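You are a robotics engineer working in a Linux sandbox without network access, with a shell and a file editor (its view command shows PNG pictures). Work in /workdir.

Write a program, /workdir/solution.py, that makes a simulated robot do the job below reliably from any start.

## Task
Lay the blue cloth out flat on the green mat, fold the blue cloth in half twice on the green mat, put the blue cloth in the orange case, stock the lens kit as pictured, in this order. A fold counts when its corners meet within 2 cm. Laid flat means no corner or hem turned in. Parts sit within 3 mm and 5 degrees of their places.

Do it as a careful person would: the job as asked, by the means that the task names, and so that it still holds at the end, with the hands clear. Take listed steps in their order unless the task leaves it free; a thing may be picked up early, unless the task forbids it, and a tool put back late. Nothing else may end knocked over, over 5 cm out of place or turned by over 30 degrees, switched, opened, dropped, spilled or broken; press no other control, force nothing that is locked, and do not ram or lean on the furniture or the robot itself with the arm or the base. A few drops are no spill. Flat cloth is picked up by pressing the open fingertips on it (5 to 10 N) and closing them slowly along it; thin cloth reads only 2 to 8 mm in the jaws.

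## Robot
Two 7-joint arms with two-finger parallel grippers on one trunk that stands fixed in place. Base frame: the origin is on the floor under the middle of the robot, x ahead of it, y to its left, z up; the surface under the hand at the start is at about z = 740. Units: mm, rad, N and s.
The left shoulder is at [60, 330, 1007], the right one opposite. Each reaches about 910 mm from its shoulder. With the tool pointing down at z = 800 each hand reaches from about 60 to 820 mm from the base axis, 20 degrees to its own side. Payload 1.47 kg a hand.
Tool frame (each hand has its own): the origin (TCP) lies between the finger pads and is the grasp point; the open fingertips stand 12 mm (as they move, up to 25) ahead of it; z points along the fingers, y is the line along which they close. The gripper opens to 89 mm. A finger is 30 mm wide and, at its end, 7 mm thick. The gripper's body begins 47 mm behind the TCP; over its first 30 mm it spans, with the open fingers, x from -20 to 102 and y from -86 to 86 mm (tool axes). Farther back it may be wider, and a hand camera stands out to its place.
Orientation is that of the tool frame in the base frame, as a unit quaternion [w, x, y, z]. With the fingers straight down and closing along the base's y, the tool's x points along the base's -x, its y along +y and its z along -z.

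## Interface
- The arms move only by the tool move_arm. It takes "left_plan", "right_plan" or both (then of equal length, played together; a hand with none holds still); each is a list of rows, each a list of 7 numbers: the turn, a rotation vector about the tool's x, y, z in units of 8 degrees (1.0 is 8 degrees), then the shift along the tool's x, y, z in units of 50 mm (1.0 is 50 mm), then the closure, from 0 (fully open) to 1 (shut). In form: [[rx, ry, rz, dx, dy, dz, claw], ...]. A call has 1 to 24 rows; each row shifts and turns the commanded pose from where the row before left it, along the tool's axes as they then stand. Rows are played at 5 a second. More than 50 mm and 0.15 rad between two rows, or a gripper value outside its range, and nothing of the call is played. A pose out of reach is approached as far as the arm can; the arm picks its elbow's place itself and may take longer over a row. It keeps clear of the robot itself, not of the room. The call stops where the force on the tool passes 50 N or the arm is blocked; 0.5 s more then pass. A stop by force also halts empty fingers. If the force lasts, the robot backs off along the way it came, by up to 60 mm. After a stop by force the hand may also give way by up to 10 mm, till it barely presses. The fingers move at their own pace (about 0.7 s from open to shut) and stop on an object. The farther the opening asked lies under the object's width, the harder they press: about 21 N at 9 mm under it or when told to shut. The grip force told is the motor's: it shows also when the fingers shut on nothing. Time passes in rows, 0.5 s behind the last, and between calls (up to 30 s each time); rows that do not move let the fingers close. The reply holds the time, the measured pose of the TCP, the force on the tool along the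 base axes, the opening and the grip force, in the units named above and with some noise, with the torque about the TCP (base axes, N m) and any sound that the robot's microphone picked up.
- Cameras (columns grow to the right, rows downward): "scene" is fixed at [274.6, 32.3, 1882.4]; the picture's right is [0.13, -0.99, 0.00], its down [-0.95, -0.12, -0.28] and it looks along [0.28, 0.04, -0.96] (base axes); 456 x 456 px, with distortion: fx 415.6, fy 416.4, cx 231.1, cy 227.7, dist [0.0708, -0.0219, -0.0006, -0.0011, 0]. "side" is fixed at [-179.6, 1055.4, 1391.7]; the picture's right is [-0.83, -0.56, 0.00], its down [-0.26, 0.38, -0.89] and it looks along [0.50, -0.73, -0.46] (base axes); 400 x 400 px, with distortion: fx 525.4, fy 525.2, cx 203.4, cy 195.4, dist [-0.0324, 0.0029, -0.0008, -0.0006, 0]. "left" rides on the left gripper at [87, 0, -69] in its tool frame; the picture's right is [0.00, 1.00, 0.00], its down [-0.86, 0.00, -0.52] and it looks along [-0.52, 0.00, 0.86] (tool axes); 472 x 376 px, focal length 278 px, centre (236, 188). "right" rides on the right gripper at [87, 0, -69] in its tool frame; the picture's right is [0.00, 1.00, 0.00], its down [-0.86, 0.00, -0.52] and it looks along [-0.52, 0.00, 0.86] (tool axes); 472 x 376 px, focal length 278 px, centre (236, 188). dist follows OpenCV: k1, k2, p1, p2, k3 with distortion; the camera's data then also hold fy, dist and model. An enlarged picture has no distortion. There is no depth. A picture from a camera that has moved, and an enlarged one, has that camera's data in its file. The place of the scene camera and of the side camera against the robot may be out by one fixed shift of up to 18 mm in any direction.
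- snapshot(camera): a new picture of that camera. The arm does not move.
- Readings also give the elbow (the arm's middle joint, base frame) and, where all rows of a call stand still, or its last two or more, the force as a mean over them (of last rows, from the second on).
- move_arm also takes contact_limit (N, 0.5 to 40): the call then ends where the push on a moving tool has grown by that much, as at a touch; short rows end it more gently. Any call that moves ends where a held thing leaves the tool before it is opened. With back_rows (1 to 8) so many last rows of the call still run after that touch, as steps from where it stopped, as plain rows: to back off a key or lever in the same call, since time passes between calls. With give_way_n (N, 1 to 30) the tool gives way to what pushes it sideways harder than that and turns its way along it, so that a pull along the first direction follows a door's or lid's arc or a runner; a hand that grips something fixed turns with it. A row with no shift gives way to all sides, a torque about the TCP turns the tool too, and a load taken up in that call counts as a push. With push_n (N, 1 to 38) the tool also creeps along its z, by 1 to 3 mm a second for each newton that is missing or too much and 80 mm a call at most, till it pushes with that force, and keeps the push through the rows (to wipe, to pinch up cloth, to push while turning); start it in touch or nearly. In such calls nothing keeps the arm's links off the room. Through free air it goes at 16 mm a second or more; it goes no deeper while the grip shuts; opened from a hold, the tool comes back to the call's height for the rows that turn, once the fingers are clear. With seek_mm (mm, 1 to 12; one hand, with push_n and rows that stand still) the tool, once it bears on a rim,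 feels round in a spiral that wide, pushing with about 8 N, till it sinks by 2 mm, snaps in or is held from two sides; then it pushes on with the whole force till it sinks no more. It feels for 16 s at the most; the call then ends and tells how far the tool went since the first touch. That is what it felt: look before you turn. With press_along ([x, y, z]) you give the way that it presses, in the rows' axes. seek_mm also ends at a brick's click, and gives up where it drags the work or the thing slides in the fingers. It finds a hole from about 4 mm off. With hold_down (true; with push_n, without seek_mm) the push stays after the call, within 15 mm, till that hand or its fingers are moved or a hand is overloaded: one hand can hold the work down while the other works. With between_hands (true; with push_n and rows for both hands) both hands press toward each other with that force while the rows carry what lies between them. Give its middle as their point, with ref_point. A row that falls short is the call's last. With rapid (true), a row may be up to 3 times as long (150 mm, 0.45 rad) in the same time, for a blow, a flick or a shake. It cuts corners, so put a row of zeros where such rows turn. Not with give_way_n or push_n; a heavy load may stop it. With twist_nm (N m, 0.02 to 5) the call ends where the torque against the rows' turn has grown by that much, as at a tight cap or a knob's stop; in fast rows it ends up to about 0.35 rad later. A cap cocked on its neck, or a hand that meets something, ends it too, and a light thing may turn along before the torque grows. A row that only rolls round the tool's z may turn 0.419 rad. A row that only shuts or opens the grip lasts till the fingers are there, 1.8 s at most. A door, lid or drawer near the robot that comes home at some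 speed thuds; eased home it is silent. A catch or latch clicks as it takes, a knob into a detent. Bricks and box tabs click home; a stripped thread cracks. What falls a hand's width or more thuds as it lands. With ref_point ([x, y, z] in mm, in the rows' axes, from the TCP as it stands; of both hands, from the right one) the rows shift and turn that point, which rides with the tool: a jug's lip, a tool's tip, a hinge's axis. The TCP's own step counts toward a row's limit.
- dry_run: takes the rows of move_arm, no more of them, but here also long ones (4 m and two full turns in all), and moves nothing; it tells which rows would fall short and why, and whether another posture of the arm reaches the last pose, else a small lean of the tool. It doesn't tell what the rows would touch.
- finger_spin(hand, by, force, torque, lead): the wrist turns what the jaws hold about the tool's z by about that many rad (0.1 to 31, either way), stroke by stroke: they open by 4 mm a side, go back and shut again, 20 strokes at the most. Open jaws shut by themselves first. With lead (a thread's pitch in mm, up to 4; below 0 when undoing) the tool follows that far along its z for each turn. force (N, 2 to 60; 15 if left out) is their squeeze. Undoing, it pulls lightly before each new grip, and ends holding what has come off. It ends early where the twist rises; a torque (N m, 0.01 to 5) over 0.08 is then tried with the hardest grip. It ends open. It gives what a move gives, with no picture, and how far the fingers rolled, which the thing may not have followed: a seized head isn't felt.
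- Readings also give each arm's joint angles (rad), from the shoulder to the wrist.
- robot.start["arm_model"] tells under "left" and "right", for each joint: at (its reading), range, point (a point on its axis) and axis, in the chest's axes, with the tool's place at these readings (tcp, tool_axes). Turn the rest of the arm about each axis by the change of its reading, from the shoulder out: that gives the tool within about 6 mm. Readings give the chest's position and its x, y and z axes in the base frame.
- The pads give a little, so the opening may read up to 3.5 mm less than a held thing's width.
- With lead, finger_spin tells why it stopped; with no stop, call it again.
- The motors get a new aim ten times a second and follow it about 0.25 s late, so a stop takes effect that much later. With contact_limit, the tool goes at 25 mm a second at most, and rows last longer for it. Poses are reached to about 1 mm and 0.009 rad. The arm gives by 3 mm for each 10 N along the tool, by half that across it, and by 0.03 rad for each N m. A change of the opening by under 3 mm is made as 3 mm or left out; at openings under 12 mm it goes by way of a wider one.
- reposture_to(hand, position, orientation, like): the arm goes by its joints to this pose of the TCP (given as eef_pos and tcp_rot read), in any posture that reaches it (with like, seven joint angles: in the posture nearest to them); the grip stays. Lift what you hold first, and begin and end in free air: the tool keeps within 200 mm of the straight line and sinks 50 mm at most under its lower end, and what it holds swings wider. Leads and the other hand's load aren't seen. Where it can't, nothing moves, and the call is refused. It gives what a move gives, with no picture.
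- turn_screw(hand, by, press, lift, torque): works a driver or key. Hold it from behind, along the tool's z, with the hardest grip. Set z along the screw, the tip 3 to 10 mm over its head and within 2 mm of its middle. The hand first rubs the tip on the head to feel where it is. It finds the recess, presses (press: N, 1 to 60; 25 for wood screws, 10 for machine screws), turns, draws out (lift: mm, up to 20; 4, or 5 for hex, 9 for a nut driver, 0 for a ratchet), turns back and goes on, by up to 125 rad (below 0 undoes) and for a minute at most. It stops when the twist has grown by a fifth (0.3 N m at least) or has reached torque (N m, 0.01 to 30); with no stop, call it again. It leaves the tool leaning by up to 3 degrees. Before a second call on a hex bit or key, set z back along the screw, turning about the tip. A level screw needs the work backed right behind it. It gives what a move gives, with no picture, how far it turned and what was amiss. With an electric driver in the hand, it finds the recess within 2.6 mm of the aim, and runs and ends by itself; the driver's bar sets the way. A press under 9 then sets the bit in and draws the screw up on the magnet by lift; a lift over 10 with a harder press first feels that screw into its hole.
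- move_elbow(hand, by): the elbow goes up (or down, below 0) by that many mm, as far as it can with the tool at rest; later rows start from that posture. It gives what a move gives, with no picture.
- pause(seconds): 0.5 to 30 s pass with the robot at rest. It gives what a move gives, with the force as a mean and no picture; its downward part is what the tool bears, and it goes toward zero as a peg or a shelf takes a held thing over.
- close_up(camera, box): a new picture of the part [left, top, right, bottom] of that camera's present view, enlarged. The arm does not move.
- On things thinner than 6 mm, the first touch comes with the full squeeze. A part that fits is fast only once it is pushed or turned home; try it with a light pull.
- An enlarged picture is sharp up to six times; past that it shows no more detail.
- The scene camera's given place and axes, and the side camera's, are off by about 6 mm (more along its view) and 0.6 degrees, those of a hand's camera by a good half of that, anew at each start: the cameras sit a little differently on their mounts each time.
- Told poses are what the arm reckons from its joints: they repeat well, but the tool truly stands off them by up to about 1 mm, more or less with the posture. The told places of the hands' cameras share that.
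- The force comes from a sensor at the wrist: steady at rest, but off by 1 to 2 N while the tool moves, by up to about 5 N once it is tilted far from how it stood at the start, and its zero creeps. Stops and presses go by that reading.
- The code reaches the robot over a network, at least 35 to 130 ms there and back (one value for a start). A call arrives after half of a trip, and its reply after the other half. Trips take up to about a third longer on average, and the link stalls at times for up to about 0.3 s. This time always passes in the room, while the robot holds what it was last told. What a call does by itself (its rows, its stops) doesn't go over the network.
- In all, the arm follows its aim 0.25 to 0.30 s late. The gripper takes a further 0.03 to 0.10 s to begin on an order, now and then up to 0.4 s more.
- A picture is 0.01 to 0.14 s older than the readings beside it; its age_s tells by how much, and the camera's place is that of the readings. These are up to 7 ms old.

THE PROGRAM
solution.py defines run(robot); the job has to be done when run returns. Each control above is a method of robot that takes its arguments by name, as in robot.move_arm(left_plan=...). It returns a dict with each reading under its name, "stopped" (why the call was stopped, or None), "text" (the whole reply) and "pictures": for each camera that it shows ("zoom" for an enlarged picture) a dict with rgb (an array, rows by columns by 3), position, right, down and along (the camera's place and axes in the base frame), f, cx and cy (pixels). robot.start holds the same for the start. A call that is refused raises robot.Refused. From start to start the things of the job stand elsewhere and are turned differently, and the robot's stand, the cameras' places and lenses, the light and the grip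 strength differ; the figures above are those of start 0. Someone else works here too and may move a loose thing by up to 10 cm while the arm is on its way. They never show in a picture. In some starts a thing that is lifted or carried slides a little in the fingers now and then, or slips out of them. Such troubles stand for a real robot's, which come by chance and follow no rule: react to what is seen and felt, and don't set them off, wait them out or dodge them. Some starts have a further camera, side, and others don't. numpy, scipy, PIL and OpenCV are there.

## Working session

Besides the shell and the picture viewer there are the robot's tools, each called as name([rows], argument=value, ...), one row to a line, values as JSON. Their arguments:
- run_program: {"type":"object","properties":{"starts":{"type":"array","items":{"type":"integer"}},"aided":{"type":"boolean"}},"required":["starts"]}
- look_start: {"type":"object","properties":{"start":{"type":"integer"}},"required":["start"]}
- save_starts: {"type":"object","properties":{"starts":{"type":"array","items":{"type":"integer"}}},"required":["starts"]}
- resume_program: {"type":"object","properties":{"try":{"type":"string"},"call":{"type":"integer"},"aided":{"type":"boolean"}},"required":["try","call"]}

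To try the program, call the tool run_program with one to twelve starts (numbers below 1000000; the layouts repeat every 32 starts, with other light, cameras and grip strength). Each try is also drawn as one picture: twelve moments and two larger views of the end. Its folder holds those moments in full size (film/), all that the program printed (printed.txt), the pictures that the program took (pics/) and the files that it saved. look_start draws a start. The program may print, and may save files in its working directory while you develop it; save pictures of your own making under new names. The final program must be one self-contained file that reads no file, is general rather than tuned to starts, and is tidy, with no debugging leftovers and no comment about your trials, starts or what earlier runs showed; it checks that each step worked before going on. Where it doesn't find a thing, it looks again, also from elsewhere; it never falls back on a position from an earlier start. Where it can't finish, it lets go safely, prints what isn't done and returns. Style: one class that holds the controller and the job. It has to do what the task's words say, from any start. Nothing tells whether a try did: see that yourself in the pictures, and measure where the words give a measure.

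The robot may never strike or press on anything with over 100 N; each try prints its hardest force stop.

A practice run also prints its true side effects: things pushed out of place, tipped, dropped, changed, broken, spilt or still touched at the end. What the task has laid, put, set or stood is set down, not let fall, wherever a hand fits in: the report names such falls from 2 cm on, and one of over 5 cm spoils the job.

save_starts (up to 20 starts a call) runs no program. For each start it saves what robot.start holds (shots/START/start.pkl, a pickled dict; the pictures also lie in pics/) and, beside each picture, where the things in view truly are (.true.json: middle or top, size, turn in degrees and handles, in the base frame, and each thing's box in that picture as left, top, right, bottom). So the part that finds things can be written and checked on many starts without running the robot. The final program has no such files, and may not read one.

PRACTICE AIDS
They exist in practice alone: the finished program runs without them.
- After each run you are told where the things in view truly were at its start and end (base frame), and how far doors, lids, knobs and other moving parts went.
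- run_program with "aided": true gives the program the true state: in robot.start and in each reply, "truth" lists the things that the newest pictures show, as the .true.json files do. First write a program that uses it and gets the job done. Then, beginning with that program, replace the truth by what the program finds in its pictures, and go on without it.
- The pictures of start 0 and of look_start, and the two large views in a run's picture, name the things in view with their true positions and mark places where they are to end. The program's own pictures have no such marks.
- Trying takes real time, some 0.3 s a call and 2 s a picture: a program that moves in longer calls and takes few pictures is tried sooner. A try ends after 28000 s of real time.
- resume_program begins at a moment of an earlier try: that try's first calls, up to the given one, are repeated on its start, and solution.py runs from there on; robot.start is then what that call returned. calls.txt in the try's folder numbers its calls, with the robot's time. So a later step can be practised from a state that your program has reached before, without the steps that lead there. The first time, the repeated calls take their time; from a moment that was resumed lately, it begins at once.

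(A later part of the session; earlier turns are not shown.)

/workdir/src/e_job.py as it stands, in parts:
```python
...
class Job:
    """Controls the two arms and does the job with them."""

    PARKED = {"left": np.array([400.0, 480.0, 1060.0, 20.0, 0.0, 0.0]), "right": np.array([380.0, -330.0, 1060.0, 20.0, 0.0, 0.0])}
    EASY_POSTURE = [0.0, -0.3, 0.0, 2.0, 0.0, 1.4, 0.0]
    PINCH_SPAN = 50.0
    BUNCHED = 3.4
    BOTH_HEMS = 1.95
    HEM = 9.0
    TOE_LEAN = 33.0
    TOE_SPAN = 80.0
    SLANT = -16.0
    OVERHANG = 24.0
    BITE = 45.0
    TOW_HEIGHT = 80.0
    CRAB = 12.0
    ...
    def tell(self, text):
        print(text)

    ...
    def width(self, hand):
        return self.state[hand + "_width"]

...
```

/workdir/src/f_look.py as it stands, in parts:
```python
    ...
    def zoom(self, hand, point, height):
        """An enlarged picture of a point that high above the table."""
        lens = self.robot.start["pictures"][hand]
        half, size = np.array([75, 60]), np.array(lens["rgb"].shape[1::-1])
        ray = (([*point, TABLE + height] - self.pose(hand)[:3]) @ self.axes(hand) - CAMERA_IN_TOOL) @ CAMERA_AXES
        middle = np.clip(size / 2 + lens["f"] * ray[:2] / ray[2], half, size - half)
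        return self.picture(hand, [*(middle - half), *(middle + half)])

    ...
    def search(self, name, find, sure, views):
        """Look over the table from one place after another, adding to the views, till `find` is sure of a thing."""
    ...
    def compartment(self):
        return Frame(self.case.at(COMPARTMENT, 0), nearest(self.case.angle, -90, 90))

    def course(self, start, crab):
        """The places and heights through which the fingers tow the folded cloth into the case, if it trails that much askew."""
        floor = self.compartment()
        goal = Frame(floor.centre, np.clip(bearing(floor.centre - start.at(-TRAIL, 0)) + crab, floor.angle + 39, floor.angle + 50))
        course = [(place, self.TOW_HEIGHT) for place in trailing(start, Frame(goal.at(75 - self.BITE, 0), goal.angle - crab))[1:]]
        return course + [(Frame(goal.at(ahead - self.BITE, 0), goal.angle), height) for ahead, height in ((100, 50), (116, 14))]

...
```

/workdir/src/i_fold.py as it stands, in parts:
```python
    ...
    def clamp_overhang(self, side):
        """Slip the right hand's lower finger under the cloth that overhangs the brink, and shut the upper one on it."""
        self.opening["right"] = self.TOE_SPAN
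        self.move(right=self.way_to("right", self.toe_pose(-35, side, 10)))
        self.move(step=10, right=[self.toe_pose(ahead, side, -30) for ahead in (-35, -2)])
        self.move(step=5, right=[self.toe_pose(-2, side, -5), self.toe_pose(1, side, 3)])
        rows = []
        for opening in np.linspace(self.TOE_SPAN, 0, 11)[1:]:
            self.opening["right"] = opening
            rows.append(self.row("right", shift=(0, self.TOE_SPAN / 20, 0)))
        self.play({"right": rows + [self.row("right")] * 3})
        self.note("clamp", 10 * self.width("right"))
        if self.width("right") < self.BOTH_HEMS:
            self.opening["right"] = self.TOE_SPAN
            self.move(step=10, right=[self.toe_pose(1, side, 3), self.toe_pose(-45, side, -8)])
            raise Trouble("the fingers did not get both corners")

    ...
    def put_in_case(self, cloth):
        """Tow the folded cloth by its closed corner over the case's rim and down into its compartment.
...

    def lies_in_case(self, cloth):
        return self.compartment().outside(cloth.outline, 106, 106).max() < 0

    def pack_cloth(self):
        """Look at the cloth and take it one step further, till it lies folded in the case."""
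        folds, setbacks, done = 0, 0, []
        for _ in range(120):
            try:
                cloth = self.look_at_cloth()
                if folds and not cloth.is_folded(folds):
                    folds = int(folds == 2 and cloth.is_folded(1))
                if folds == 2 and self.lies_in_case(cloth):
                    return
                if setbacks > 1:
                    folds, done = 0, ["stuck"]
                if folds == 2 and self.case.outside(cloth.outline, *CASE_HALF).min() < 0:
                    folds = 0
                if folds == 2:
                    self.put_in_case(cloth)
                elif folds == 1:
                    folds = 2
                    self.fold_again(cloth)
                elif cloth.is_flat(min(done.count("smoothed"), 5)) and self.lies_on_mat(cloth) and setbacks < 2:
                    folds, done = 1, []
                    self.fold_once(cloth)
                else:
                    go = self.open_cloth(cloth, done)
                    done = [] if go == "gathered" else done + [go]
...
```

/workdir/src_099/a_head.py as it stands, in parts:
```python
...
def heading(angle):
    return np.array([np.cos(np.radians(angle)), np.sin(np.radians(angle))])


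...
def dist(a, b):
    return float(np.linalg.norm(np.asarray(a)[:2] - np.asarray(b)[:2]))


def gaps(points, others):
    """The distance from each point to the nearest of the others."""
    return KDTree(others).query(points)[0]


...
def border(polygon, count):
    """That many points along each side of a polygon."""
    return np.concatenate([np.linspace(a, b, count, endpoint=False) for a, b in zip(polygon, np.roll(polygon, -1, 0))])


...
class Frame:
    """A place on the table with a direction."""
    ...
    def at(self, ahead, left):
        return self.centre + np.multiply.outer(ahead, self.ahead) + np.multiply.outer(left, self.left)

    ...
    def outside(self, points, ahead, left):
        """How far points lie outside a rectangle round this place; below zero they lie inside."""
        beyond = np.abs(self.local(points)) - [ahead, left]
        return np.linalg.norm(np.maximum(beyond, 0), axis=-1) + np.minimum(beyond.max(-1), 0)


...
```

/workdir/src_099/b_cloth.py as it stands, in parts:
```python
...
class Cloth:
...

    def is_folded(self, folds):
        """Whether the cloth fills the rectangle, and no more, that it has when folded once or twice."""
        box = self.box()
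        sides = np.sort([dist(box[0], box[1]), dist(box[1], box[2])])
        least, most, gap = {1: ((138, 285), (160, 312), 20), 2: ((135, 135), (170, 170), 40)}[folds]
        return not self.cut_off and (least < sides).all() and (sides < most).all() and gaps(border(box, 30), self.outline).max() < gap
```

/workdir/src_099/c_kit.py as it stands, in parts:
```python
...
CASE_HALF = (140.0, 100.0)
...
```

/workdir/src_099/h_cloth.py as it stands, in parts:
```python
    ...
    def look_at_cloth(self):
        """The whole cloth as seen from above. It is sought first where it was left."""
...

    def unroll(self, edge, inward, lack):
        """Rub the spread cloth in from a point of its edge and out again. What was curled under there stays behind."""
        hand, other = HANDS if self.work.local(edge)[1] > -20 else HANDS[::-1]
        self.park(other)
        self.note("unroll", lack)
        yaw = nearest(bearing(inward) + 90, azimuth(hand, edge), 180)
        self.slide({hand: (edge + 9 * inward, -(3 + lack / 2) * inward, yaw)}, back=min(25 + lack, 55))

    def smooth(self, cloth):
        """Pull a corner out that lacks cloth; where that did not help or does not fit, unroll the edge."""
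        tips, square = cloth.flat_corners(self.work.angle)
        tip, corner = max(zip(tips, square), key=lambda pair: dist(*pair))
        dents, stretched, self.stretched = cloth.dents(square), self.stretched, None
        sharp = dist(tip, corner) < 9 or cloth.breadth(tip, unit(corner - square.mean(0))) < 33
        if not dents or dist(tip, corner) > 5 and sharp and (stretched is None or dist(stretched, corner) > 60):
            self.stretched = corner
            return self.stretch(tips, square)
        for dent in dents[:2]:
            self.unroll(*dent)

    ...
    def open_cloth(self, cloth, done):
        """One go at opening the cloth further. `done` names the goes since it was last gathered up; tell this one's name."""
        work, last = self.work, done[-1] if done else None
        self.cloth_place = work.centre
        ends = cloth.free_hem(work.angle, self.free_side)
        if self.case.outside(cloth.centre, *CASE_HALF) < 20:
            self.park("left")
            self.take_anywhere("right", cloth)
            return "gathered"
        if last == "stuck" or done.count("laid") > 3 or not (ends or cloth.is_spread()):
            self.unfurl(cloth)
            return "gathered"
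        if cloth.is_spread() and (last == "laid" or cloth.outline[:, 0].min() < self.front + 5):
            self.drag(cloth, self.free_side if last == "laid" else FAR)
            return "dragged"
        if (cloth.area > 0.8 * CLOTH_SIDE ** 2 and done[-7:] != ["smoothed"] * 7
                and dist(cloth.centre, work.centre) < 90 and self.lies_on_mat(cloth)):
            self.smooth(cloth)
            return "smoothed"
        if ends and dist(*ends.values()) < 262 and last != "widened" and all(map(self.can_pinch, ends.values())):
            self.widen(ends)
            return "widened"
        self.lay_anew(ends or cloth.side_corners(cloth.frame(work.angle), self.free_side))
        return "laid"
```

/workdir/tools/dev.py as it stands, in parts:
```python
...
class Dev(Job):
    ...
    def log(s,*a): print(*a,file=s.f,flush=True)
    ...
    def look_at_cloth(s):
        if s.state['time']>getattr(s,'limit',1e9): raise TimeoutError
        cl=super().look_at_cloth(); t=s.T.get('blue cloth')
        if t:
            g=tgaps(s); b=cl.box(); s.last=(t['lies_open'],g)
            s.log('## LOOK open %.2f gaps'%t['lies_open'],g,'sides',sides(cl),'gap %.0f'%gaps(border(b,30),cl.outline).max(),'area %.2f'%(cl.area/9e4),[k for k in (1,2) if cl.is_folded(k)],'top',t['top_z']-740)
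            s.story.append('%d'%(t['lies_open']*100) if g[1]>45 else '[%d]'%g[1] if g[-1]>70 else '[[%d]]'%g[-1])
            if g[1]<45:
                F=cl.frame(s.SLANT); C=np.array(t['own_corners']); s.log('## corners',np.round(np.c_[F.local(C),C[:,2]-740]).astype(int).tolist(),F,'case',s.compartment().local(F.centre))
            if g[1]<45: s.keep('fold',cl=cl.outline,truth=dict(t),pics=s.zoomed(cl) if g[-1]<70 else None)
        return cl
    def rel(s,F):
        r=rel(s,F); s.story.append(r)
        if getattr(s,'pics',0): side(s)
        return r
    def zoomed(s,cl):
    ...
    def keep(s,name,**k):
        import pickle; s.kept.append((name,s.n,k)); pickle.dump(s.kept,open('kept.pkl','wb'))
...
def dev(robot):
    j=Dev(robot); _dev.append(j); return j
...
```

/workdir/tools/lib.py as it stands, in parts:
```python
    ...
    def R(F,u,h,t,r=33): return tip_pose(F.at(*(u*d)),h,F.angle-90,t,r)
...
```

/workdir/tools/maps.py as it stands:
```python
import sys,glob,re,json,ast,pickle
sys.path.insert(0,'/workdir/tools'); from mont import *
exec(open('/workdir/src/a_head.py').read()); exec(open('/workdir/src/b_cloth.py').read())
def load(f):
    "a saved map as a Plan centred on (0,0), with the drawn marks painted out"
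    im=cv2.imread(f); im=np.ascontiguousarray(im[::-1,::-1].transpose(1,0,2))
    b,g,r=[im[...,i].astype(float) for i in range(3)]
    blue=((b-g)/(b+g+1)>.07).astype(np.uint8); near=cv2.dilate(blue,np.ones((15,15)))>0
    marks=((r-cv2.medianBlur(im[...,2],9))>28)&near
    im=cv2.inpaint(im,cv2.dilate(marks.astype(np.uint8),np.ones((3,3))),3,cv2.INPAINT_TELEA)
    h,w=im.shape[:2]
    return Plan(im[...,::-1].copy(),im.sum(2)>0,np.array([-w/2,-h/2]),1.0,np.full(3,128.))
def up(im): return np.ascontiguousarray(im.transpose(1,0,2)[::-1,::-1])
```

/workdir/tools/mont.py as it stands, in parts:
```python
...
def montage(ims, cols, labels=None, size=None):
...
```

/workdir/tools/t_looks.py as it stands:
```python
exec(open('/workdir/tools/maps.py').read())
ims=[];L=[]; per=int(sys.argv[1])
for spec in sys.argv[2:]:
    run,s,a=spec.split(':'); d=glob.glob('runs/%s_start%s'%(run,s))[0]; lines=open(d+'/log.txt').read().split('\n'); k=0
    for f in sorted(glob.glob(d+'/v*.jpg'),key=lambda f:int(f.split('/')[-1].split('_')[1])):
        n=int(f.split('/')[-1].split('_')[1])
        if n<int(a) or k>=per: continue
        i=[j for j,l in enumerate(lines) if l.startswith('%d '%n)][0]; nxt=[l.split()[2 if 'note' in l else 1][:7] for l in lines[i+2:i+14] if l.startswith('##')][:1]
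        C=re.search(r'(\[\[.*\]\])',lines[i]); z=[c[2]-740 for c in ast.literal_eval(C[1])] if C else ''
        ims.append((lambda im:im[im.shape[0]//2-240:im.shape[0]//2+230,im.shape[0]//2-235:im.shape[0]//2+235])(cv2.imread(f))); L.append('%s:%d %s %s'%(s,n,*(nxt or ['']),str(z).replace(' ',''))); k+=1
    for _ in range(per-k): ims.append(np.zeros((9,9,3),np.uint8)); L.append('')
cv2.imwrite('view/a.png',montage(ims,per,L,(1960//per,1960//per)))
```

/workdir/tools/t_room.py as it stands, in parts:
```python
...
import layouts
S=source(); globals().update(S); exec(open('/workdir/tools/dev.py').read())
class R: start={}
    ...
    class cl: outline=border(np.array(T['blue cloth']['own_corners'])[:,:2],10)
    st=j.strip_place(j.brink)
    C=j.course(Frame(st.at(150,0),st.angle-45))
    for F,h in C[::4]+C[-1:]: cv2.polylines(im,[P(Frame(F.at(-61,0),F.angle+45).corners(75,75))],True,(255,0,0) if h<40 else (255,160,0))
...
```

```bash
cd /workdir && cat runs/101_start50/log.txt | cut -c1-200 | tail -22; python3 - <<E
import sys,glob; sys.path.insert(0,'tools'); from mont import *
f=sorted(glob.glob('runs/101_start50/pics/*right.png'))[-1:]+sorted(glob.glob('runs/101_start50/v*.jpg'))[-2:]; print(f)
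cv2.imwrite('view/a.png',montage([cv2.imread(x) for x in f],3,[x[-16:] for x in f],(500,500)))
E
```

```text
1 snapshot [[426, 238, 741], [421, 230, 741], [419, 241, 747], [416, 240, 743]] 0.26 760.0
work Frame(centre=array([540., 165.]), angle=0) Frame(centre=array([355.,  85.]), angle=0)
2 snapshot [[426, 238, 741], [421, 230, 741], [419, 241, 747], [416, 240, 743]] 0.26 760.0
3 snapshot [[426, 238, 741], [421, 230, 741], [419, 241, 747], [416, 240, 743]] 0.26 760.0
5 snapshot [[426, 238, 741], [421, 230, 741], [419, 241, 747], [416, 240, 743]] 0.26 760.0
6 t408 move<touch_down<pinch R[500, 65, 26, 23, 0, 4] F[0, 0, 0] w54.9 q[0.2, 0.7, 0.6, -0.4, 0.6] 
7 t410 feel<touch_down<pinch R[500, 64, 0, 23, 0, 4] F[-1, 0, 1] w55.2 q[0.2, 0.8, 0.6, -0.4, 0.6] stopped in row 4 (right hand): the force on the tool changed by as much as was asked; the commanded 
8 t414 pinch<scoop R[491, 89, 2, 23, 1, 4] F[1, -2, 7] w3.1 q[0.3, 0.8, 0.6, -0.5, 0.6] 
9 t415 move<pinch<scoop R[489, 90, 20, 23, 0, 4] F[0, 0, 0] w3.1 q[0.3, 0.7, 0.6, -0.4, 0.6] 
10 t418 move<follow<tow R[541, 14, 80, 29, 0, 0] F[0, -1, 0] w3.1 q[0.1, 0.6, 0.6, -0.4, 0.4] 
12 snapshot [[431, 95, 741], [430, 87, 741], [421, 87, 749], [421, 89, 743]] 0.2 835.0
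## note krab 30.0
13 t425 move<follow<tow R[687, -193, 80, 22, 0, 0] F[0, 1, 0] w3.1 q[-0.1, 0.8, 0.5, -0.4, 0.0] 
14 t428 move<follow<tow R[703, -243, 15, 43, 0, 0] F[0, 0, 1] w3.1 q[-0.2, 0.9, 0.5, -0.5, -0.4] 
15 t429 set_jaws<slip_off R[703, -243, 14, 43, 0, 0] F[0, 0, 0] w24.5 q[-0.2, 0.9, 0.5, -0.5, -0.4] 
16 t430 move<slip_off R[702, -243, 59, 43, 0, 0] F[0, 0, 0] w24.5 q[-0.2, 0.8, 0.6, -0.5, -0.4] 
17 t431 move<put_cloth_down<free_hands R[702, -243, 129, 43, 0, 0] F[0, 0, 0] w24.5 q[-0.2, 0.8, 0.6, -0.4, -0.4] 
18 t434 move<look_down<look_at_cloth R[592, -190, 460, 0, 19, 0] F[0, 0, 0] w88.7 q[-0.2, 0.1, 0.6, -0.2, 0.3] 
20 close_up [[597, -118, 746], [597, -123, 745], [585, -129, 753], [586, -125, 747]] 0.25 777.0
## LOOK open 0.25 gaps [5, 7, 11, 13, 15, 17] sides [155.0, 150.0] gap 29 area 0.23 [2] top 37.0
## corners [[-60, 80, 6], [-60, 75, 5], [-71, 68, 13], [-70, 72, 7]] Frame(centre=array([ 652.6, -200.7]), angle=-2.9379936162603357) case [10.1 -0.8]
['runs/101_start50/pics/218_right.png', 'runs/101_start50/v02_12_cloth_below.jpg', 'runs/101_start50/v03_20_look_at_clot.jpg']
```

View /workdir/view/a.png

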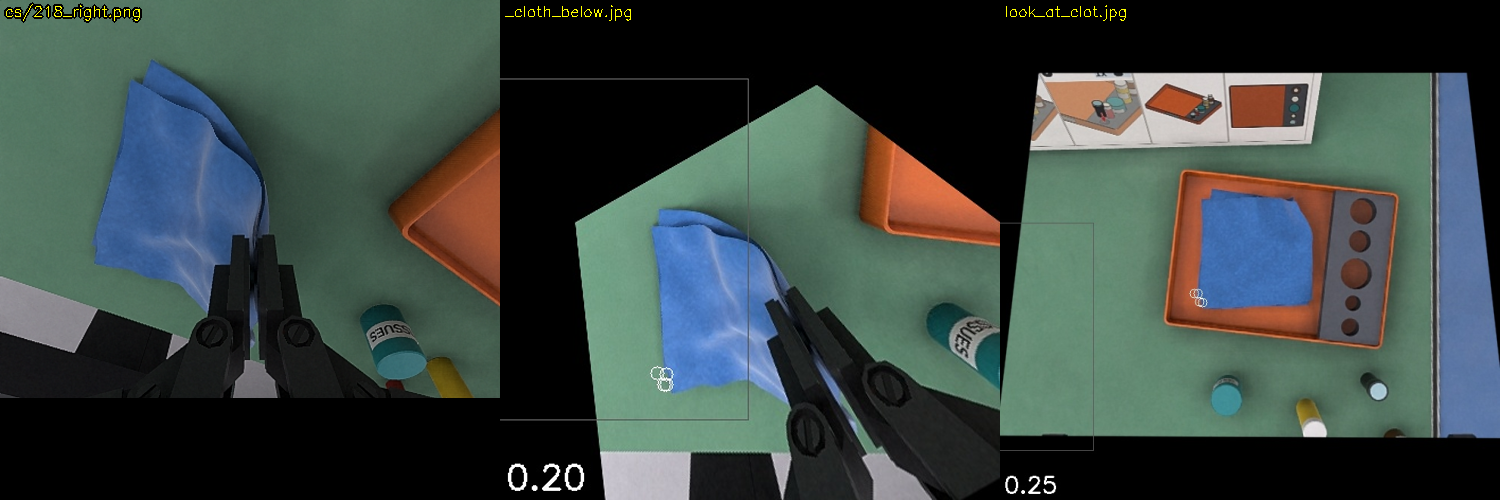

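```bash
cd /workdir && cat > tools/t_folds.py <<'E'
import re,glob,ast,sys,numpy as np
for d in sorted(glob.glob('runs/*_start*')):
    if int(d[5:8])<int(sys.argv[1]): continue
    try: L=open(d+'/log.txt').read().split('\n')
    except: continue
    out=[];last=None
    for i,l in enumerate(L):
        if l in('## fold_once','## fold_again','## put_in_case'):
            last=l[3:]
            if l=='## fold_once' and out: print(d[5:],*out); out=[]
        if l.startswith('## note clamp'): out.append('clamp %.1f'%(float(l.split()[3])/10))
        if l.startswith('## LOOK') and last:
            g=ast.literal_eval(re.search(r'gaps (\[.*?\])',l)[1]); s=ast.literal_eval(re.search(r'sides (\[.*?\])',l)[1]); b=re.search(r' gap (\d+)',l)[1]; top=l.split()[-1]
            c=ast.literal_eval(re.search(r'(\[\[.*\]\])',L[i+1])[1]) if 'corners' in L[i+1] else None
            if last=='fold_once':
                ex=''
                if c:
                    c=np.array(c); R=c[c[:,1]<0]; Lf=c[c[:,1]>0]
                    if len(R)==2: R=R[np.argsort(R[:,2])]; Lf=Lf[np.argsort(Lf[:,2])]; ex='R%s L%s'%(str((R[1]-R[0]).tolist()).replace(' ',''),str((Lf[1]-Lf[0]).tolist()).replace(' ',''))
                out.append('| F %d,%d %dx%d b%s t%s %s'%(g[0],g[1],min(s),max(s),b,top[:-2],ex))
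            else: out.append('| %s <%d> %dx%d=%d b%s'%('G' if last=='fold_again' else 'C',g[-1],min(s),max(s),sum(s),b))
            last=None
    if out: print(d[5:],*out)
E
python3 tools/t_folds.py 78
```

```text
079_start27 | C <21> 151x152=303 b13
080_start3 | C <23> 152x164=316 b18
081_start7 | F 16,18 112x277 b41 t43 
083_start0 | F 11,12 152x299 b7 t16 R[2,-1,12] L[5,-8,7] | G <13> 151x155=306 b6 | C <18> 150x158=308 b23
083_start1 | F 6,6 149x297 b6 t10 R[4,1,5] L[-1,-2,6] | G <10> 149x151=300 b7
083_start31 | F 4,4 149x299 b7 t9 R[-1,-4,0] L[-3,-2,0]
085_start13 | F 9,13 148x300 b8 t15 R[12,2,4] L[-1,-9,0] | G <61> 150x151=301 b8 | C <36> 149x152=301 b9
085_start2 | F 8,8 150x304 b8 t12 R[-3,8,1] L[-2,-9,0] | G <18> 149x160=309 b13 | C <21> 150x157=307 b13
089_start3 | C <12> 148x149=297 b11
093_start17 | F 6,14 150x301 b6 t13 R[1,7,13] L[5,3,4] clamp 2.3 | G <14> 149x161=310 b12 | C <11> 146x150=296 b15
093_start20 | F 1,2 150x296 b6 t11 R[-1,1,1] L[-1,0,2] clamp 2.0 | G <13> 148x150=298 b7 | C <16> 146x152=298 b17
093_start21 | F 1,9 150x298 b5 t11 R[0,0,1] L[6,-4,6] clamp 2.4 | G <8> 148x152=300 b11 | C <13> 144x151=295 b12
093_start22 | F 8,10 151x306 b7 t14 R[0,10,1] L[-7,-4,1] clamp 3.0 | G <16> 154x162=316 b17 | C <23> 150x155=305 b10
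093_start28 | F 15,49 152x305 b33 t27 
095_start41 | F 2,5 148x298 b5 t8 R[5,2,1] L[0,2,1] clamp 2.3 | G <16> 145x158=303 b8 | C <16> 149x153=302 b12
095_start51 | F 5,9 149x300 b5 t11 R[-1,3,9] L[0,5,2] clamp 2.3
099_start43 | F 8,12 150x305 b7 t11 R[-1,11,6] L[1,7,3] clamp 2.9 | G <14> 152x156=308 b10 | C <14> 150x151=301 b12
099_start44 | F 3,22 149x298 b10 t16 R[4,10,20] L[0,3,1] clamp 3.6 | G <30> 149x160=309 b14
099_start45 | F 9,20 149x306 b12 t15 R[16,-12,1] L[2,8,4] clamp 2.3 | G <35> 159x165=324 b21 | C <34> 161x161=322 b18
099_start46 | F 10,11 150x305 b7 t11 R[0,10,4] L[4,9,5] clamp 2.3 | G <15> 149x152=301 b8 | C <10> 148x151=299 b11
099_start50 | F 4,5 150x298 b7 t8 R[0,2,4] L[0,5,1] clamp 2.5 | G <12> 149x158=307 b9 | C <15> 152x153=305 b16
```

```bash
cd /workdir && cat > tools/t_layers.py <<'E'
import re,glob,ast,sys,numpy as np
A={'F':[],'G':[],'C':[]}
for d in sorted(glob.glob('runs/*_start*')):
    if int(d[5:8])<int(sys.argv[1]): continue
    try: L=open(d+'/log.txt').read().split('\n')
    except: continue
    order=None;last=None;C=None;out=[]
    for i,l in enumerate(L):
        m=re.search(r'(close_up|snapshot) (\[\[.*\]\])',l)
        if m: C=np.array(ast.literal_eval(m[2]))
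        if l=='## fold_once' and C is not None:
            c=C[:,:2]-C[:,:2].mean(0); f=lambda v:int(np.argmax(c@v))
            order=[f([1,1.]),f([-1,1.]),f([-1,-1.]),f([1,-1.])]  # bottom to top after both folds
        if l in('## fold_once','## fold_again','## put_in_case'): last={'## fold_once':'F','## fold_again':'G','## put_in_case':'C'}[l]
        if l.startswith('## corners') and last and order:
            c=np.array(ast.literal_eval(re.search(r'(\[\[.*\]\])',l)[1]),float)[order]
            if last=='F': c[:2,:2]-=c[:2,:2].mean(0); c[2:,:2]-=c[2:,:2].mean(0)
            else: c[:,:2]-=c[:,:2].mean(0)
            c[:,2]-=c[:,2].min(); A[last].append(c); out.append(last+str(c.round().astype(int).tolist()).replace(' ','').replace('],[',' ')); last=None
    if out: print(d[5:],*out)
for k in A:
    print(k,len(A[k]),'median',np.median(A[k],0).round().tolist())
E
python3 tools/t_layers.py 83
```

```text
083_start0 F[[-2,4,3 2,-4,10 1,0,12 -1,0,0]] G[[2,0,0 6,-4,1 -5,2,0 -2,2,4]] C[[-10,-1,0 -4,-1,2 5,3,0 8,0,4]]
083_start1 F[[0,1,2 0,-1,8 2,0,5 -2,0,0]] G[[4,-4,0 2,-2,0 -4,3,1 -1,2,6]]
083_start31 F[[-2,-1,0 2,1,0 0,2,2 0,-2,2]]
085_start13 F[[0,-4,1 0,4,1 6,1,4 -6,-1,0]] G[[-18,-7,0 -17,3,0 43,-4,2 -8,9,2]] C[[-14,-4,0 -10,1,0 22,6,2 2,-2,3]]
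085_start2 F[[-1,-4,4 1,4,4 -2,4,1 2,-4,0]] G[[5,-9,0 5,2,1 -9,-1,2 -1,7,6]] C[[-2,-6,0 4,2,1 -2,1,20 0,4,18]]
093_start17 F[[-2,-2,1 2,2,5 0,4,13 0,-4,0]] G[[0,-6,0 6,2,1 -8,-1,0 3,5,6]] C[[0,-7,1 3,3,0 -4,1,6 2,2,7]]
093_start20 F[[0,0,0 0,0,2 0,0,10 0,0,9]] G[[-3,-5,0 -4,-2,0 2,1,0 5,5,0]] C[[-6,-4,0 -5,-1,0 4,1,1 8,4,0]]
093_start21 F[[-3,2,2 3,-2,8 0,0,1 0,0,0]] G[[-1,-1,0 2,-3,3 -3,-1,5 1,5,5]] C[[-6,-2,0 -2,-5,3 0,4,2 7,2,3]]
093_start22 F[[-4,-2,3 4,2,2 0,5,1 0,-5,0]] G[[-4,-8,0 6,0,0 -4,1,4 2,8,0]] C[[-5,-10,2 6,-4,0 -6,4,3 5,12,0]]
095_start41 F[[0,-1,0 0,1,1 2,1,1 -2,-1,0]] G[[2,-3,0 6,4,0 -7,-2,9 -1,2,8]] C[[0,1,0 3,5,0 -2,-4,13 -2,-2,13]]
095_start51 F[[0,-2,10 0,2,12 0,2,9 0,-2,0]]
099_start43 F[[0,-4,0 0,4,3 0,6,10 0,-6,4]] G[[1,-8,0 3,4,0 -6,-2,0 2,6,3]] C[[2,-6,0 6,6,3 -6,0,7 -2,0,9]]
099_start44 F[[0,-2,9 0,2,10 2,5,20 -2,-5,0]] G[[-2,1,0 1,6,3 -10,-4,0 11,-2,21]]
099_start45 F[[-1,-4,2 1,4,6 -8,6,0 8,-6,1]] G[[-1,-8,1 -3,10,7 -13,7,0 18,-9,6]] C[[-7,-3,0 -3,8,15 -9,6,9 20,-12,3]]
099_start46 F[[-2,-4,0 2,4,5 0,5,5 0,-5,1]] G[[-4,-8,0 2,4,0 -1,-2,1 4,6,3]] C[[-3,-4,0 2,4,1 -1,0,1 2,0,2]]
099_start50 F[[0,-2,5 0,2,6 0,1,4 0,-1,0]] G[[3,-7,0 5,2,0 -5,1,2 -2,3,6]] C[[-1,-1,0 2,6,4 -3,-1,14 1,-3,15]]
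F 16 median [[-1.0, -2.0, 2.0], [1.0, 2.0, 5.0], [0.0, 2.0, 4.0], [0.0, -2.0, 0.0]]
G 14 median [[-0.0, -6.0, 0.0], [3.0, 2.0, 0.0], [-5.0, -1.0, 1.0], [1.0, 5.0, 6.0]]
C 12 median [[-4.0, -4.0, 0.0], [2.0, 2.0, 1.0], [-2.0, 1.0, 4.0], [2.0, 0.0, 4.0]]
```

```bash
cd /workdir && cat runs/099_start47/printed.txt | cut -c1-900; grep -n "LOOK\|note\|## [a-z]" runs/099_start47/log.txt | tail -42 | cut -c1-120
```

```text
e e m m m m m 22 D d2 l259/3 A s254/3/2 a21 27 D d2 l201/4 26 D d2 l329/2 ! 48 D d3 l288/2 A s289/2/2 a28 e 35 D d4 l309/2 A s330/2/2 a39 P0 A s235/5/2 a27 32 D d3 l202/3 30 D d2 l262/2 A s240/2/2 a63 66 W 70 T 70 W 74 A s256/2/3 67 W 69 T 91 g 97 u21 u8 98 u19 u7 99 u19 98 u18 99 u18 99 u18 99 u17 TimeoutError() 2041s
254:## LOOK open 0.32 gaps [22, 169, 183, 243, 260, 311] sides [266.0, 214.0] gap 144 area 0.30 [] top 41.0
255:## draw_out
256:## note doubt 3.07
267:## note length 202.85 3.1
273:## LOOK open 0.30 gaps [57, 149, 162, 191, 205, 236] sides [183.0, 215.0] gap 75 area 0.28 [] top 53.0
274:## draw_out
275:## note doubt 2.71
286:## note length 262.31 2.5
291:## lay_away
294:## note span 240.55 2.5 2.5
300:## note area 63.65
306:## LOOK open 0.66 gaps [196, 201, 245, 255, 294, 335] sides [285.0, 252.0] gap 40 area 0.65 [] top 29.0
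307:## widen
316:## LOOK open 0.70 gaps [205, 228, 256, 259, 320, 348] sides [283.0, 258.0] gap 40 area 0.68 [] top 29.0
322:## lay_toward
331:## LOOK open 0.70 gaps [186, 202, 234, 235, 287, 316] sides [271.0, 281.0] gap 49 area 0.69 [] top 32.0
332:## widen
341:## LOOK open 0.74 gaps [201, 221, 246, 251, 309, 339] sides [275.0, 271.0] gap 36 area 0.71 [] top 30.0
347:## lay_away
350:## note span 256.35 1.7 2.8
358:## LOOK open 0.67 gaps [187, 191, 225, 267, 293, 325] sides [289.0, 234.0] gap 23 area 0.67 [] top 40.0
359:## widen
368:## LOOK open 0.69 gaps [191, 199, 242, 267, 311, 330] sides [291.0, 233.0] gap 23 area 0.68 [] top 40.0
374:## lay_toward
383:## LOOK open 0.91 gaps [258, 272, 274, 276, 369, 395] sides [294.0, 296.0] gap 26 area 0.89 [] top 22.0
384:## drag
393:## LOOK open 0.97 gaps [272, 273, 278, 289, 384, 402] sides [297.0, 297.0] gap 24 area 0.96 [] top 21.0
394:## note unroll 21.24
400:## note unroll 8.18
408:## LOOK open 0.98 gaps [271, 276, 282, 292, 391, 402] sides [299.0, 297.0] gap 23 area 0.96 [] top 21.0
409:## note unroll 19.0
414:## note unroll 7.08
421:## LOOK open 0.99 gaps [279, 281, 286, 292, 388, 415] sides [298.0, 299.0] gap 23 area 0.96 [] top 9.0
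422:## note unroll 19.65
429:## LOOK open 0.98 gaps [280, 282, 287, 292, 392, 414] sides [299.0, 298.0] gap 23 area 0.97 [] top 9.0
430:## note unroll 18.62
437:## LOOK open 0.99 gaps [280, 281, 287, 292, 391, 414] sides [299.0, 299.0] gap 23 area 0.97 [] top 9.0
438:## note unroll 18.17
445:## LOOK open 0.99 gaps [280, 281, 287, 292, 392, 413] sides [299.0, 299.0] gap 23 area 0.97 [] top 9.0
446:## note unroll 18.14
453:## LOOK open 0.99 gaps [280, 281, 287, 292, 391, 415] sides [299.0, 299.0] gap 23 area 0.97 [] top 9.0
454:## note unroll 17.9
```

```bash
cd /workdir && sed -n 393,460p runs/099_start47/log.txt | cut -c1-170 | grep -v "touch_down\|park" | head -40; python3 tools/t_looks.py 4 099:47:$(sed -n 392p runs/099_start47/log.txt | cut -d' ' -f1); python3 - <<E
import sys,glob; sys.path.insert(0,'tools'); from mont import *
f=sorted(glob.glob('runs/099_start47/pics/*zoom.png'))[-2:]; print(f)
a=cv2.imread('view/a.png'); b=montage([cv2.imread(x) for x in f],2,None,(980,780)); cv2.imwrite('view/a.png',np.vstack([a,b]))
E
```

```text
## LOOK open 0.97 gaps [272, 273, 278, 289, 384, 402] sides [297.0, 297.0] gap 24 area 0.96 [] top 21.0
## note unroll 21.24
364 t870 slide<unroll<smooth L[695, 303, 1, -39, 0, 0] F[-1, -1, 3] w0.0 q[0.0, 0.8, -0.0, 0.0, -0.6] 
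365 t872 move<slide<unroll L[695, 304, 129, -39, 0, 0] F[0, 0, 0] w0.0 q[0.0, 0.6, 0.0, -0.0, -0.6] 
## note unroll 8.18
369 t885 slide<unroll<smooth R[416, 37, 1, 132, 0, 0] F[1, 2, 3] w0.0 q[0.6, 0.5, 0.2, -0.2, -1.4] 
370 t887 move<slide<unroll R[416, 36, 129, 132, 0, 0] F[0, 0, 0] w0.0 q[0.5, 0.2, 0.3, -0.1, -1.4] 
372 t894 move<look_down<look_at_cloth L[497, 173, 459, 0, 19, 0] F[0, 0, 0] w88.8 q[0.1, -0.2, 0.3, -0.1, 0.4] 
374 close_up [[706, 31, 741], [694, 313, 741], [423, 316, 761], [414, 40, 746]] 0.98 761.0
## LOOK open 0.98 gaps [271, 276, 282, 292, 391, 402] sides [299.0, 297.0] gap 23 area 0.96 [] top 21.0
## note unroll 19.0
377 t906 slide<unroll<smooth L[700, 312, 1, -43, 0, 0] F[-2, -1, 3] w0.0 q[-0.0, 0.8, 0.1, -0.1, -0.7] 
378 t907 move<slide<unroll L[700, 313, 128, -43, 0, 0] F[-1, 0, 0] w0.0 q[-0.0, 0.7, 0.1, -0.1, -0.7] 
## note unroll 7.08
381 t917 slide<unroll<smooth L[424, 316, 1, 36, 0, 0] F[0, -1, 3] w0.0 q[0.0, 0.1, 0.0, -0.0, 0.7] 
382 t918 move<slide<unroll L[422, 316, 128, 36, 0, 0] F[0, 0, 0] w0.0 q[0.0, -0.3, 0.0, 0.0, 0.7] 
383 t921 move<look_down<look_at_cloth L[497, 174, 458, 0, 19, 0] F[-1, 0, 0] w88.8 q[0.2, -0.2, 0.2, -0.1, 0.4] 
385 close_up [[713, 38, 741], [699, 319, 741], [420, 333, 747], [421, 47, 746]] 0.99 749.0
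## LOOK open 0.99 gaps [279, 281, 286, 292, 388, 415] sides [298.0, 299.0] gap 23 area 0.96 [] top 9.0
## note unroll 19.65
388 t933 slide<unroll<smooth L[705, 317, 1, -42, 0, 0] F[-2, -1, 3] w0.0 q[-0.0, 0.8, 0.0, -0.0, -0.7] 
389 t935 move<slide<unroll L[706, 319, 128, -42, 0, 0] F[0, 0, 0] w0.0 q[-0.0, 0.7, 0.0, -0.0, -0.7] 
390 t938 move<look_down<look_at_cloth L[499, 172, 461, 0, 19, 0] F[0, 0, 0] w88.8 q[0.2, -0.2, 0.2, -0.1, 0.4] 
392 close_up [[719, 45, 741], [704, 327, 741], [424, 336, 747], [427, 49, 746]] 0.98 749.0
## LOOK open 0.98 gaps [280, 282, 287, 292, 392, 414] sides [299.0, 298.0] gap 23 area 0.97 [] top 9.0
## note unroll 18.62
395 t950 slide<unroll<smooth L[708, 325, 1, -41, 0, 0] F[-2, -2, 4] w0.0 q[-0.0, 0.8, 0.0, -0.0, -0.7] 
396 t951 move<slide<unroll L[708, 326, 130, -41, 0, 0] F[-1, 0, 0] w0.0 q[-0.0, 0.7, 0.0, -0.0, -0.7] 
397 t954 move<look_down<look_at_cloth L[498, 174, 460, 0, 19, 0] F[0, 0, 0] w88.8 q[0.2, -0.2, 0.2, -0.1, 0.4] 
399 close_up [[725, 51, 741], [709, 332, 741], [429, 341, 747], [433, 54, 746]] 0.99 749.0
## LOOK open 0.99 gaps [280, 281, 287, 292, 391, 414] sides [299.0, 299.0] gap 23 area 0.97 [] top 9.0
## note unroll 18.17
402 t966 slide<unroll<smooth L[714, 331, 1, -41, 0, 0] F[-1, -1, 2] w0.0 q[-0.0, 0.9, 0.0, -0.0, -0.7] 
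403 t967 move<slide<unroll L[714, 332, 130, -41, 0, 0] F[0, 0, 0] w0.0 q[-0.0, 0.7, 0.0, -0.0, -0.7] 
404 t972 move<look_down<look_at_cloth L[499, 173, 459, 0, 19, 0] F[0, 0, 0] w88.8 q[0.2, -0.2, 0.2, -0.1, 0.4] 
406 close_up [[731, 57, 741], [715, 338, 741], [435, 346, 747], [439, 59, 746]] 0.99 749.0
## LOOK open 0.99 gaps [280, 281, 287, 292, 392, 413] sides [299.0, 299.0] gap 23 area 0.97 [] top 9.0
## note unroll 18.14
409 t983 slide<unroll<smooth L[719, 338, 1, -41, 0, 0] F[-2, -2, 4] w0.0 q[-0.0, 0.9, 0.0, -0.0, -0.7] 
410 t985 move<slide<unroll L[719, 338, 127, -41, 0, 0] F[0, 0, 0] w0.0 q[-0.0, 0.7, 0.0, -0.0, -0.7] 
['runs/099_start47/pics/460_zoom.png', 'runs/099_start47/pics/467_zoom.png']
```

View /workdir/view/a.png

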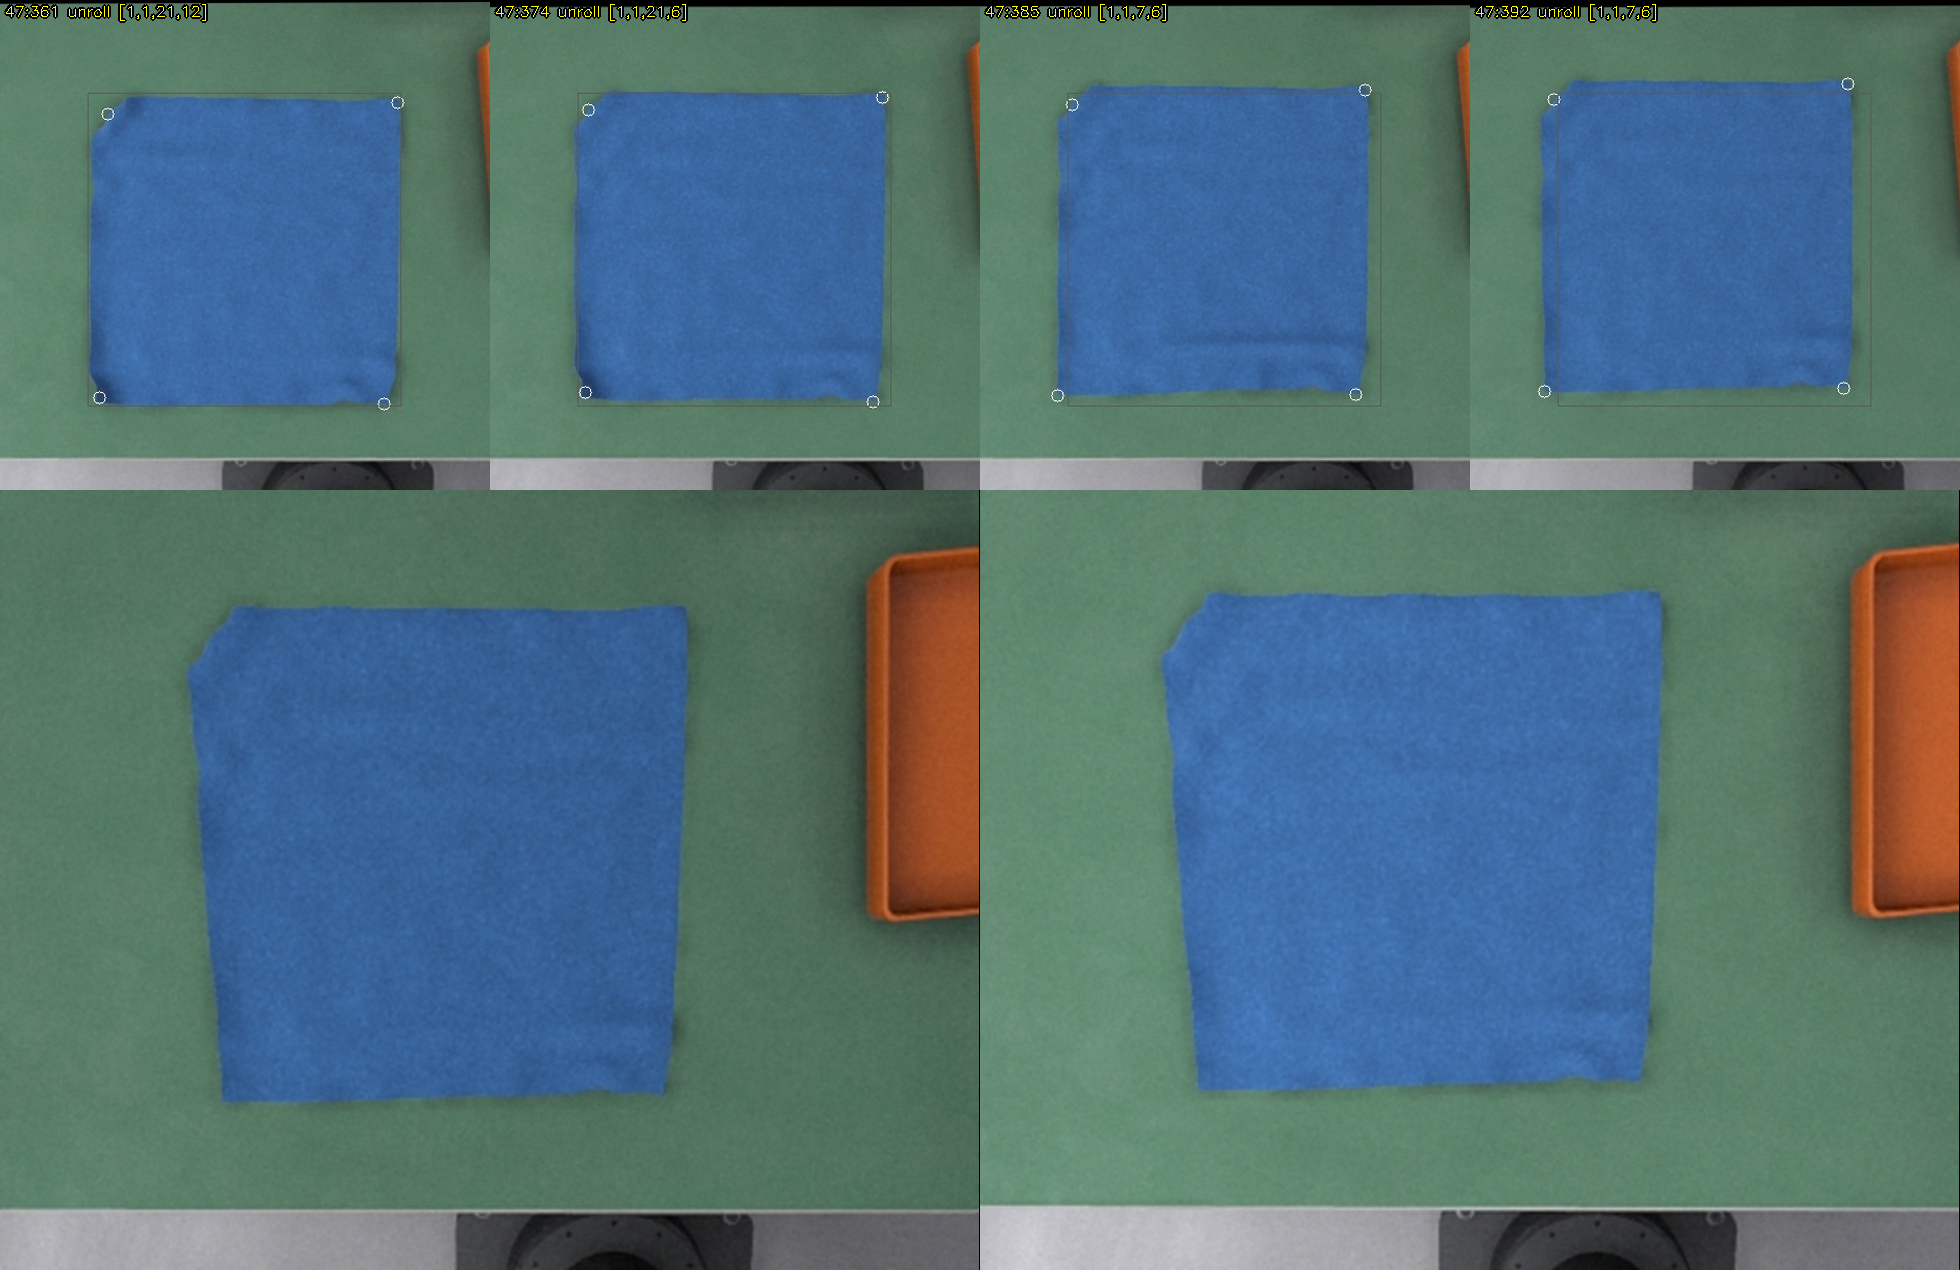

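```bash
cd /workdir && python3 - <<'E'
p='src/b_cloth.py'; s=open(p).read()
a=s.index('    def is_folded(self, folds):')
s=s[:a]+'''    def fills(self, least, most, gap):
        """Whether the short and the long side of the cloth's box lie within these limits, and the cloth fills that box."""
        box = self.box()
        sides = np.sort([dist(box[0], box[1]), dist(box[1], box[2])])
        return not self.cut_off and (least < sides).all() and (sides < most).all() and gaps(border(box, 30), self.outline).max() < gap

    def is_halved(self, leeway):
        """Whether the cloth is folded once, with no corner short or curled."""
        return self.fills((138, 285), (160, 310), 9.5 + leeway)

    def is_quartered(self, leeway):
        """Whether the cloth is folded twice. Layers that are out of line make it larger."""
        return self.fills(135, 154.5 + leeway, 40)
'''
open(p,'w').write(s)
p='src/h_cloth.py'; s=open(p).read()
s=s.replace('''    def unroll(self, edge, inward, lack):
        """Rub the spread cloth in from a point of its edge and out again. What was curled under there stays behind."""''','''    def unroll(self, edge, inward, lack, depth):
        """Rub the spread cloth in from near a point of its edge and out again. What was curled under there stays behind."""''')
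s=s.replace("edge + 9 * inward, -(3","edge + depth * inward, -(3")
s=s.replace("    def smooth(self, cloth):","    def smooth(self, cloth, goes):")
s=s.replace("self.unroll(*dent)","self.unroll(*dent, depth=(9, 9, 26)[goes % 3])")
s=s.replace('self.smooth(cloth)','self.smooth(cloth, done.count("smoothed"))')
open(p,'w').write(s)
p='src/e_job.py'; s=open(p).read()
s=s.replace("BOTH_HEMS = 1.95","BOTH_HEMS = (1.95, 3.3)")
open(p,'w').write(s)
p='src/i_fold.py'; s=open(p).read()
s=s.replace('''if self.width("right") < self.BOTH_HEMS:''','''if not self.BOTH_HEMS[0] < self.width("right") < self.BOTH_HEMS[1]:''').replace("did not get both corners","did not get both corners flat")
a=s.index('    def lies_in_case(self, cloth):'); b=s.index('                elif folds == 1:')
s=s[:a]+'''    def lies_in_case(self, cloth):
        return self.compartment().outside(cloth.outline, 100, 100).max() < 0

    def sound_folds(self, cloth, folds, leeway):
        """How many of the folds that were made show with their corners together."""
        if self.case.outside(cloth.outline, *CASE_HALF).min() < 0:
            return 2 if folds == 2 and self.lies_in_case(cloth) and cloth.is_quartered(leeway) else 0
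        return 2 if folds == 2 and cloth.is_quartered(7 + leeway) else int(folds > 0 and cloth.is_halved(leeway))

    def pack_cloth(self):
        """Look at the cloth and take it one step further, till it lies folded in the case. A poor fold is made anew."""
        folds, refolds, setbacks, done = 0, 0, 0, []
        for _ in range(200):
            try:
                cloth = self.look_at_cloth()
                made, folds = folds, self.sound_folds(cloth, folds, refolds)
                if folds == 2 and self.lies_in_case(cloth):
                    return
                if made and not folds:
                    self.tell("The cloth does not lie neatly folded: it is opened again.")
                    refolds, done = refolds + 1, ["stuck"]
                if setbacks > 1:
                    folds, done = 0, ["stuck"]
                if folds == 2:
                    self.put_in_case(cloth)
'''+s[b:]
s=s.replace('''        cloth = self.look_at_cloth()
        if not (cloth.is_folded(2) and self.lies_in_case(cloth)):''','''        cloth = self.look_at_cloth()
        if not (cloth.is_quartered(12) and self.lies_in_case(cloth)):''')
open(p,'w').write(s)
p='tools/dev.py'; s=open(p).read()
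s=s.replace("[k for k in (1,2) if cl.is_folded(k)],","")
s=s.replace('''            if g[1]<45: s.keep('fold',cl=cl.outline,truth=dict(t),pics=s.zoomed(cl) if g[-1]<70 else None)
''','''            if g[1]<45: s.keep('fold',cl=cl.outline,truth=dict(t),pics=s.zoomed(cl) if g[-1]<70 else None)
        else:
            b=cl.box(); G=gaps(border(b,30),cl.outline).max(); S=sorted(sides(cl)); s.log('## LOOK sides',S,'gap %.0f'%G,'area %.2f'%(cl.area/9e4))
            s.story.append('[%dx%d,%d]'%(*S,G) if 135<S[0]<170 and G<35 else '%d'%(cl.area/900))
''')
open(p,'w').write(s)
p='tools/t_room.py'; s=open(p).read()
s=s.replace("C=j.course(Frame(st.at(150,0),st.angle-45))","C=j.course(Frame(st.at(150,0)-45*heading(st.angle-45),st.angle-45),24); C=[(Frame(F.centre,F.angle+24*(h>60)),h) for F,h in C]")
open(p,'w').write(s)
E
python3 tools/t_room.py; sed -n '/def pack_cloth/,/raise Trouble("the cloth did not/p' src/i_fold.py
```

```text
[(0, 99), (1, 45), (2, 27), (2, 36), (3, 17), (3, 8), (2, 29), (3, -3), (3, 14), (2, 48), (5, -8), (3, 16), (2, 11), (2, 18), (3, 19), (5, 18), (2, 37), (5, 7), (2, 25), (2, 10), (2, 7), (1, 65), (4, 17), (3, 21), (2, 29), (4, 7), (5, 7), (1, 48), (1, 67), (2, 14), (2, 15), (1, 49)] 2.5
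    def pack_cloth(self):
        """Look at the cloth and take it one step further, till it lies folded in the case. A poor fold is made anew."""
        folds, refolds, setbacks, done = 0, 0, 0, []
        for _ in range(200):
            try:
                cloth = self.look_at_cloth()
                made, folds = folds, self.sound_folds(cloth, folds, refolds)
                if folds == 2 and self.lies_in_case(cloth):
                    return
                if made and not folds:
                    self.tell("The cloth does not lie neatly folded: it is opened again.")
                    refolds, done = refolds + 1, ["stuck"]
                if setbacks > 1:
                    folds, done = 0, ["stuck"]
                if folds == 2:
                    self.put_in_case(cloth)
                elif folds == 1:
                    folds = 2
                    self.fold_again(cloth)
                elif cloth.is_flat(min(done.count("smoothed"), 5)) and self.lies_on_mat(cloth) and setbacks < 2:
                    folds, done = 1, []
                    self.fold_once(cloth)
                else:
                    go = self.open_cloth(cloth, done)
                    done = [] if go == "gathered" else done + [go]
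                setbacks = 0
            except Trouble as trouble:
                self.tell(f"Handling the cloth: {trouble}.")
                setbacks += 1
                if setbacks > 8:
                    raise
            self.free_hands()
        raise Trouble("the cloth did not get folded and into the case")
```

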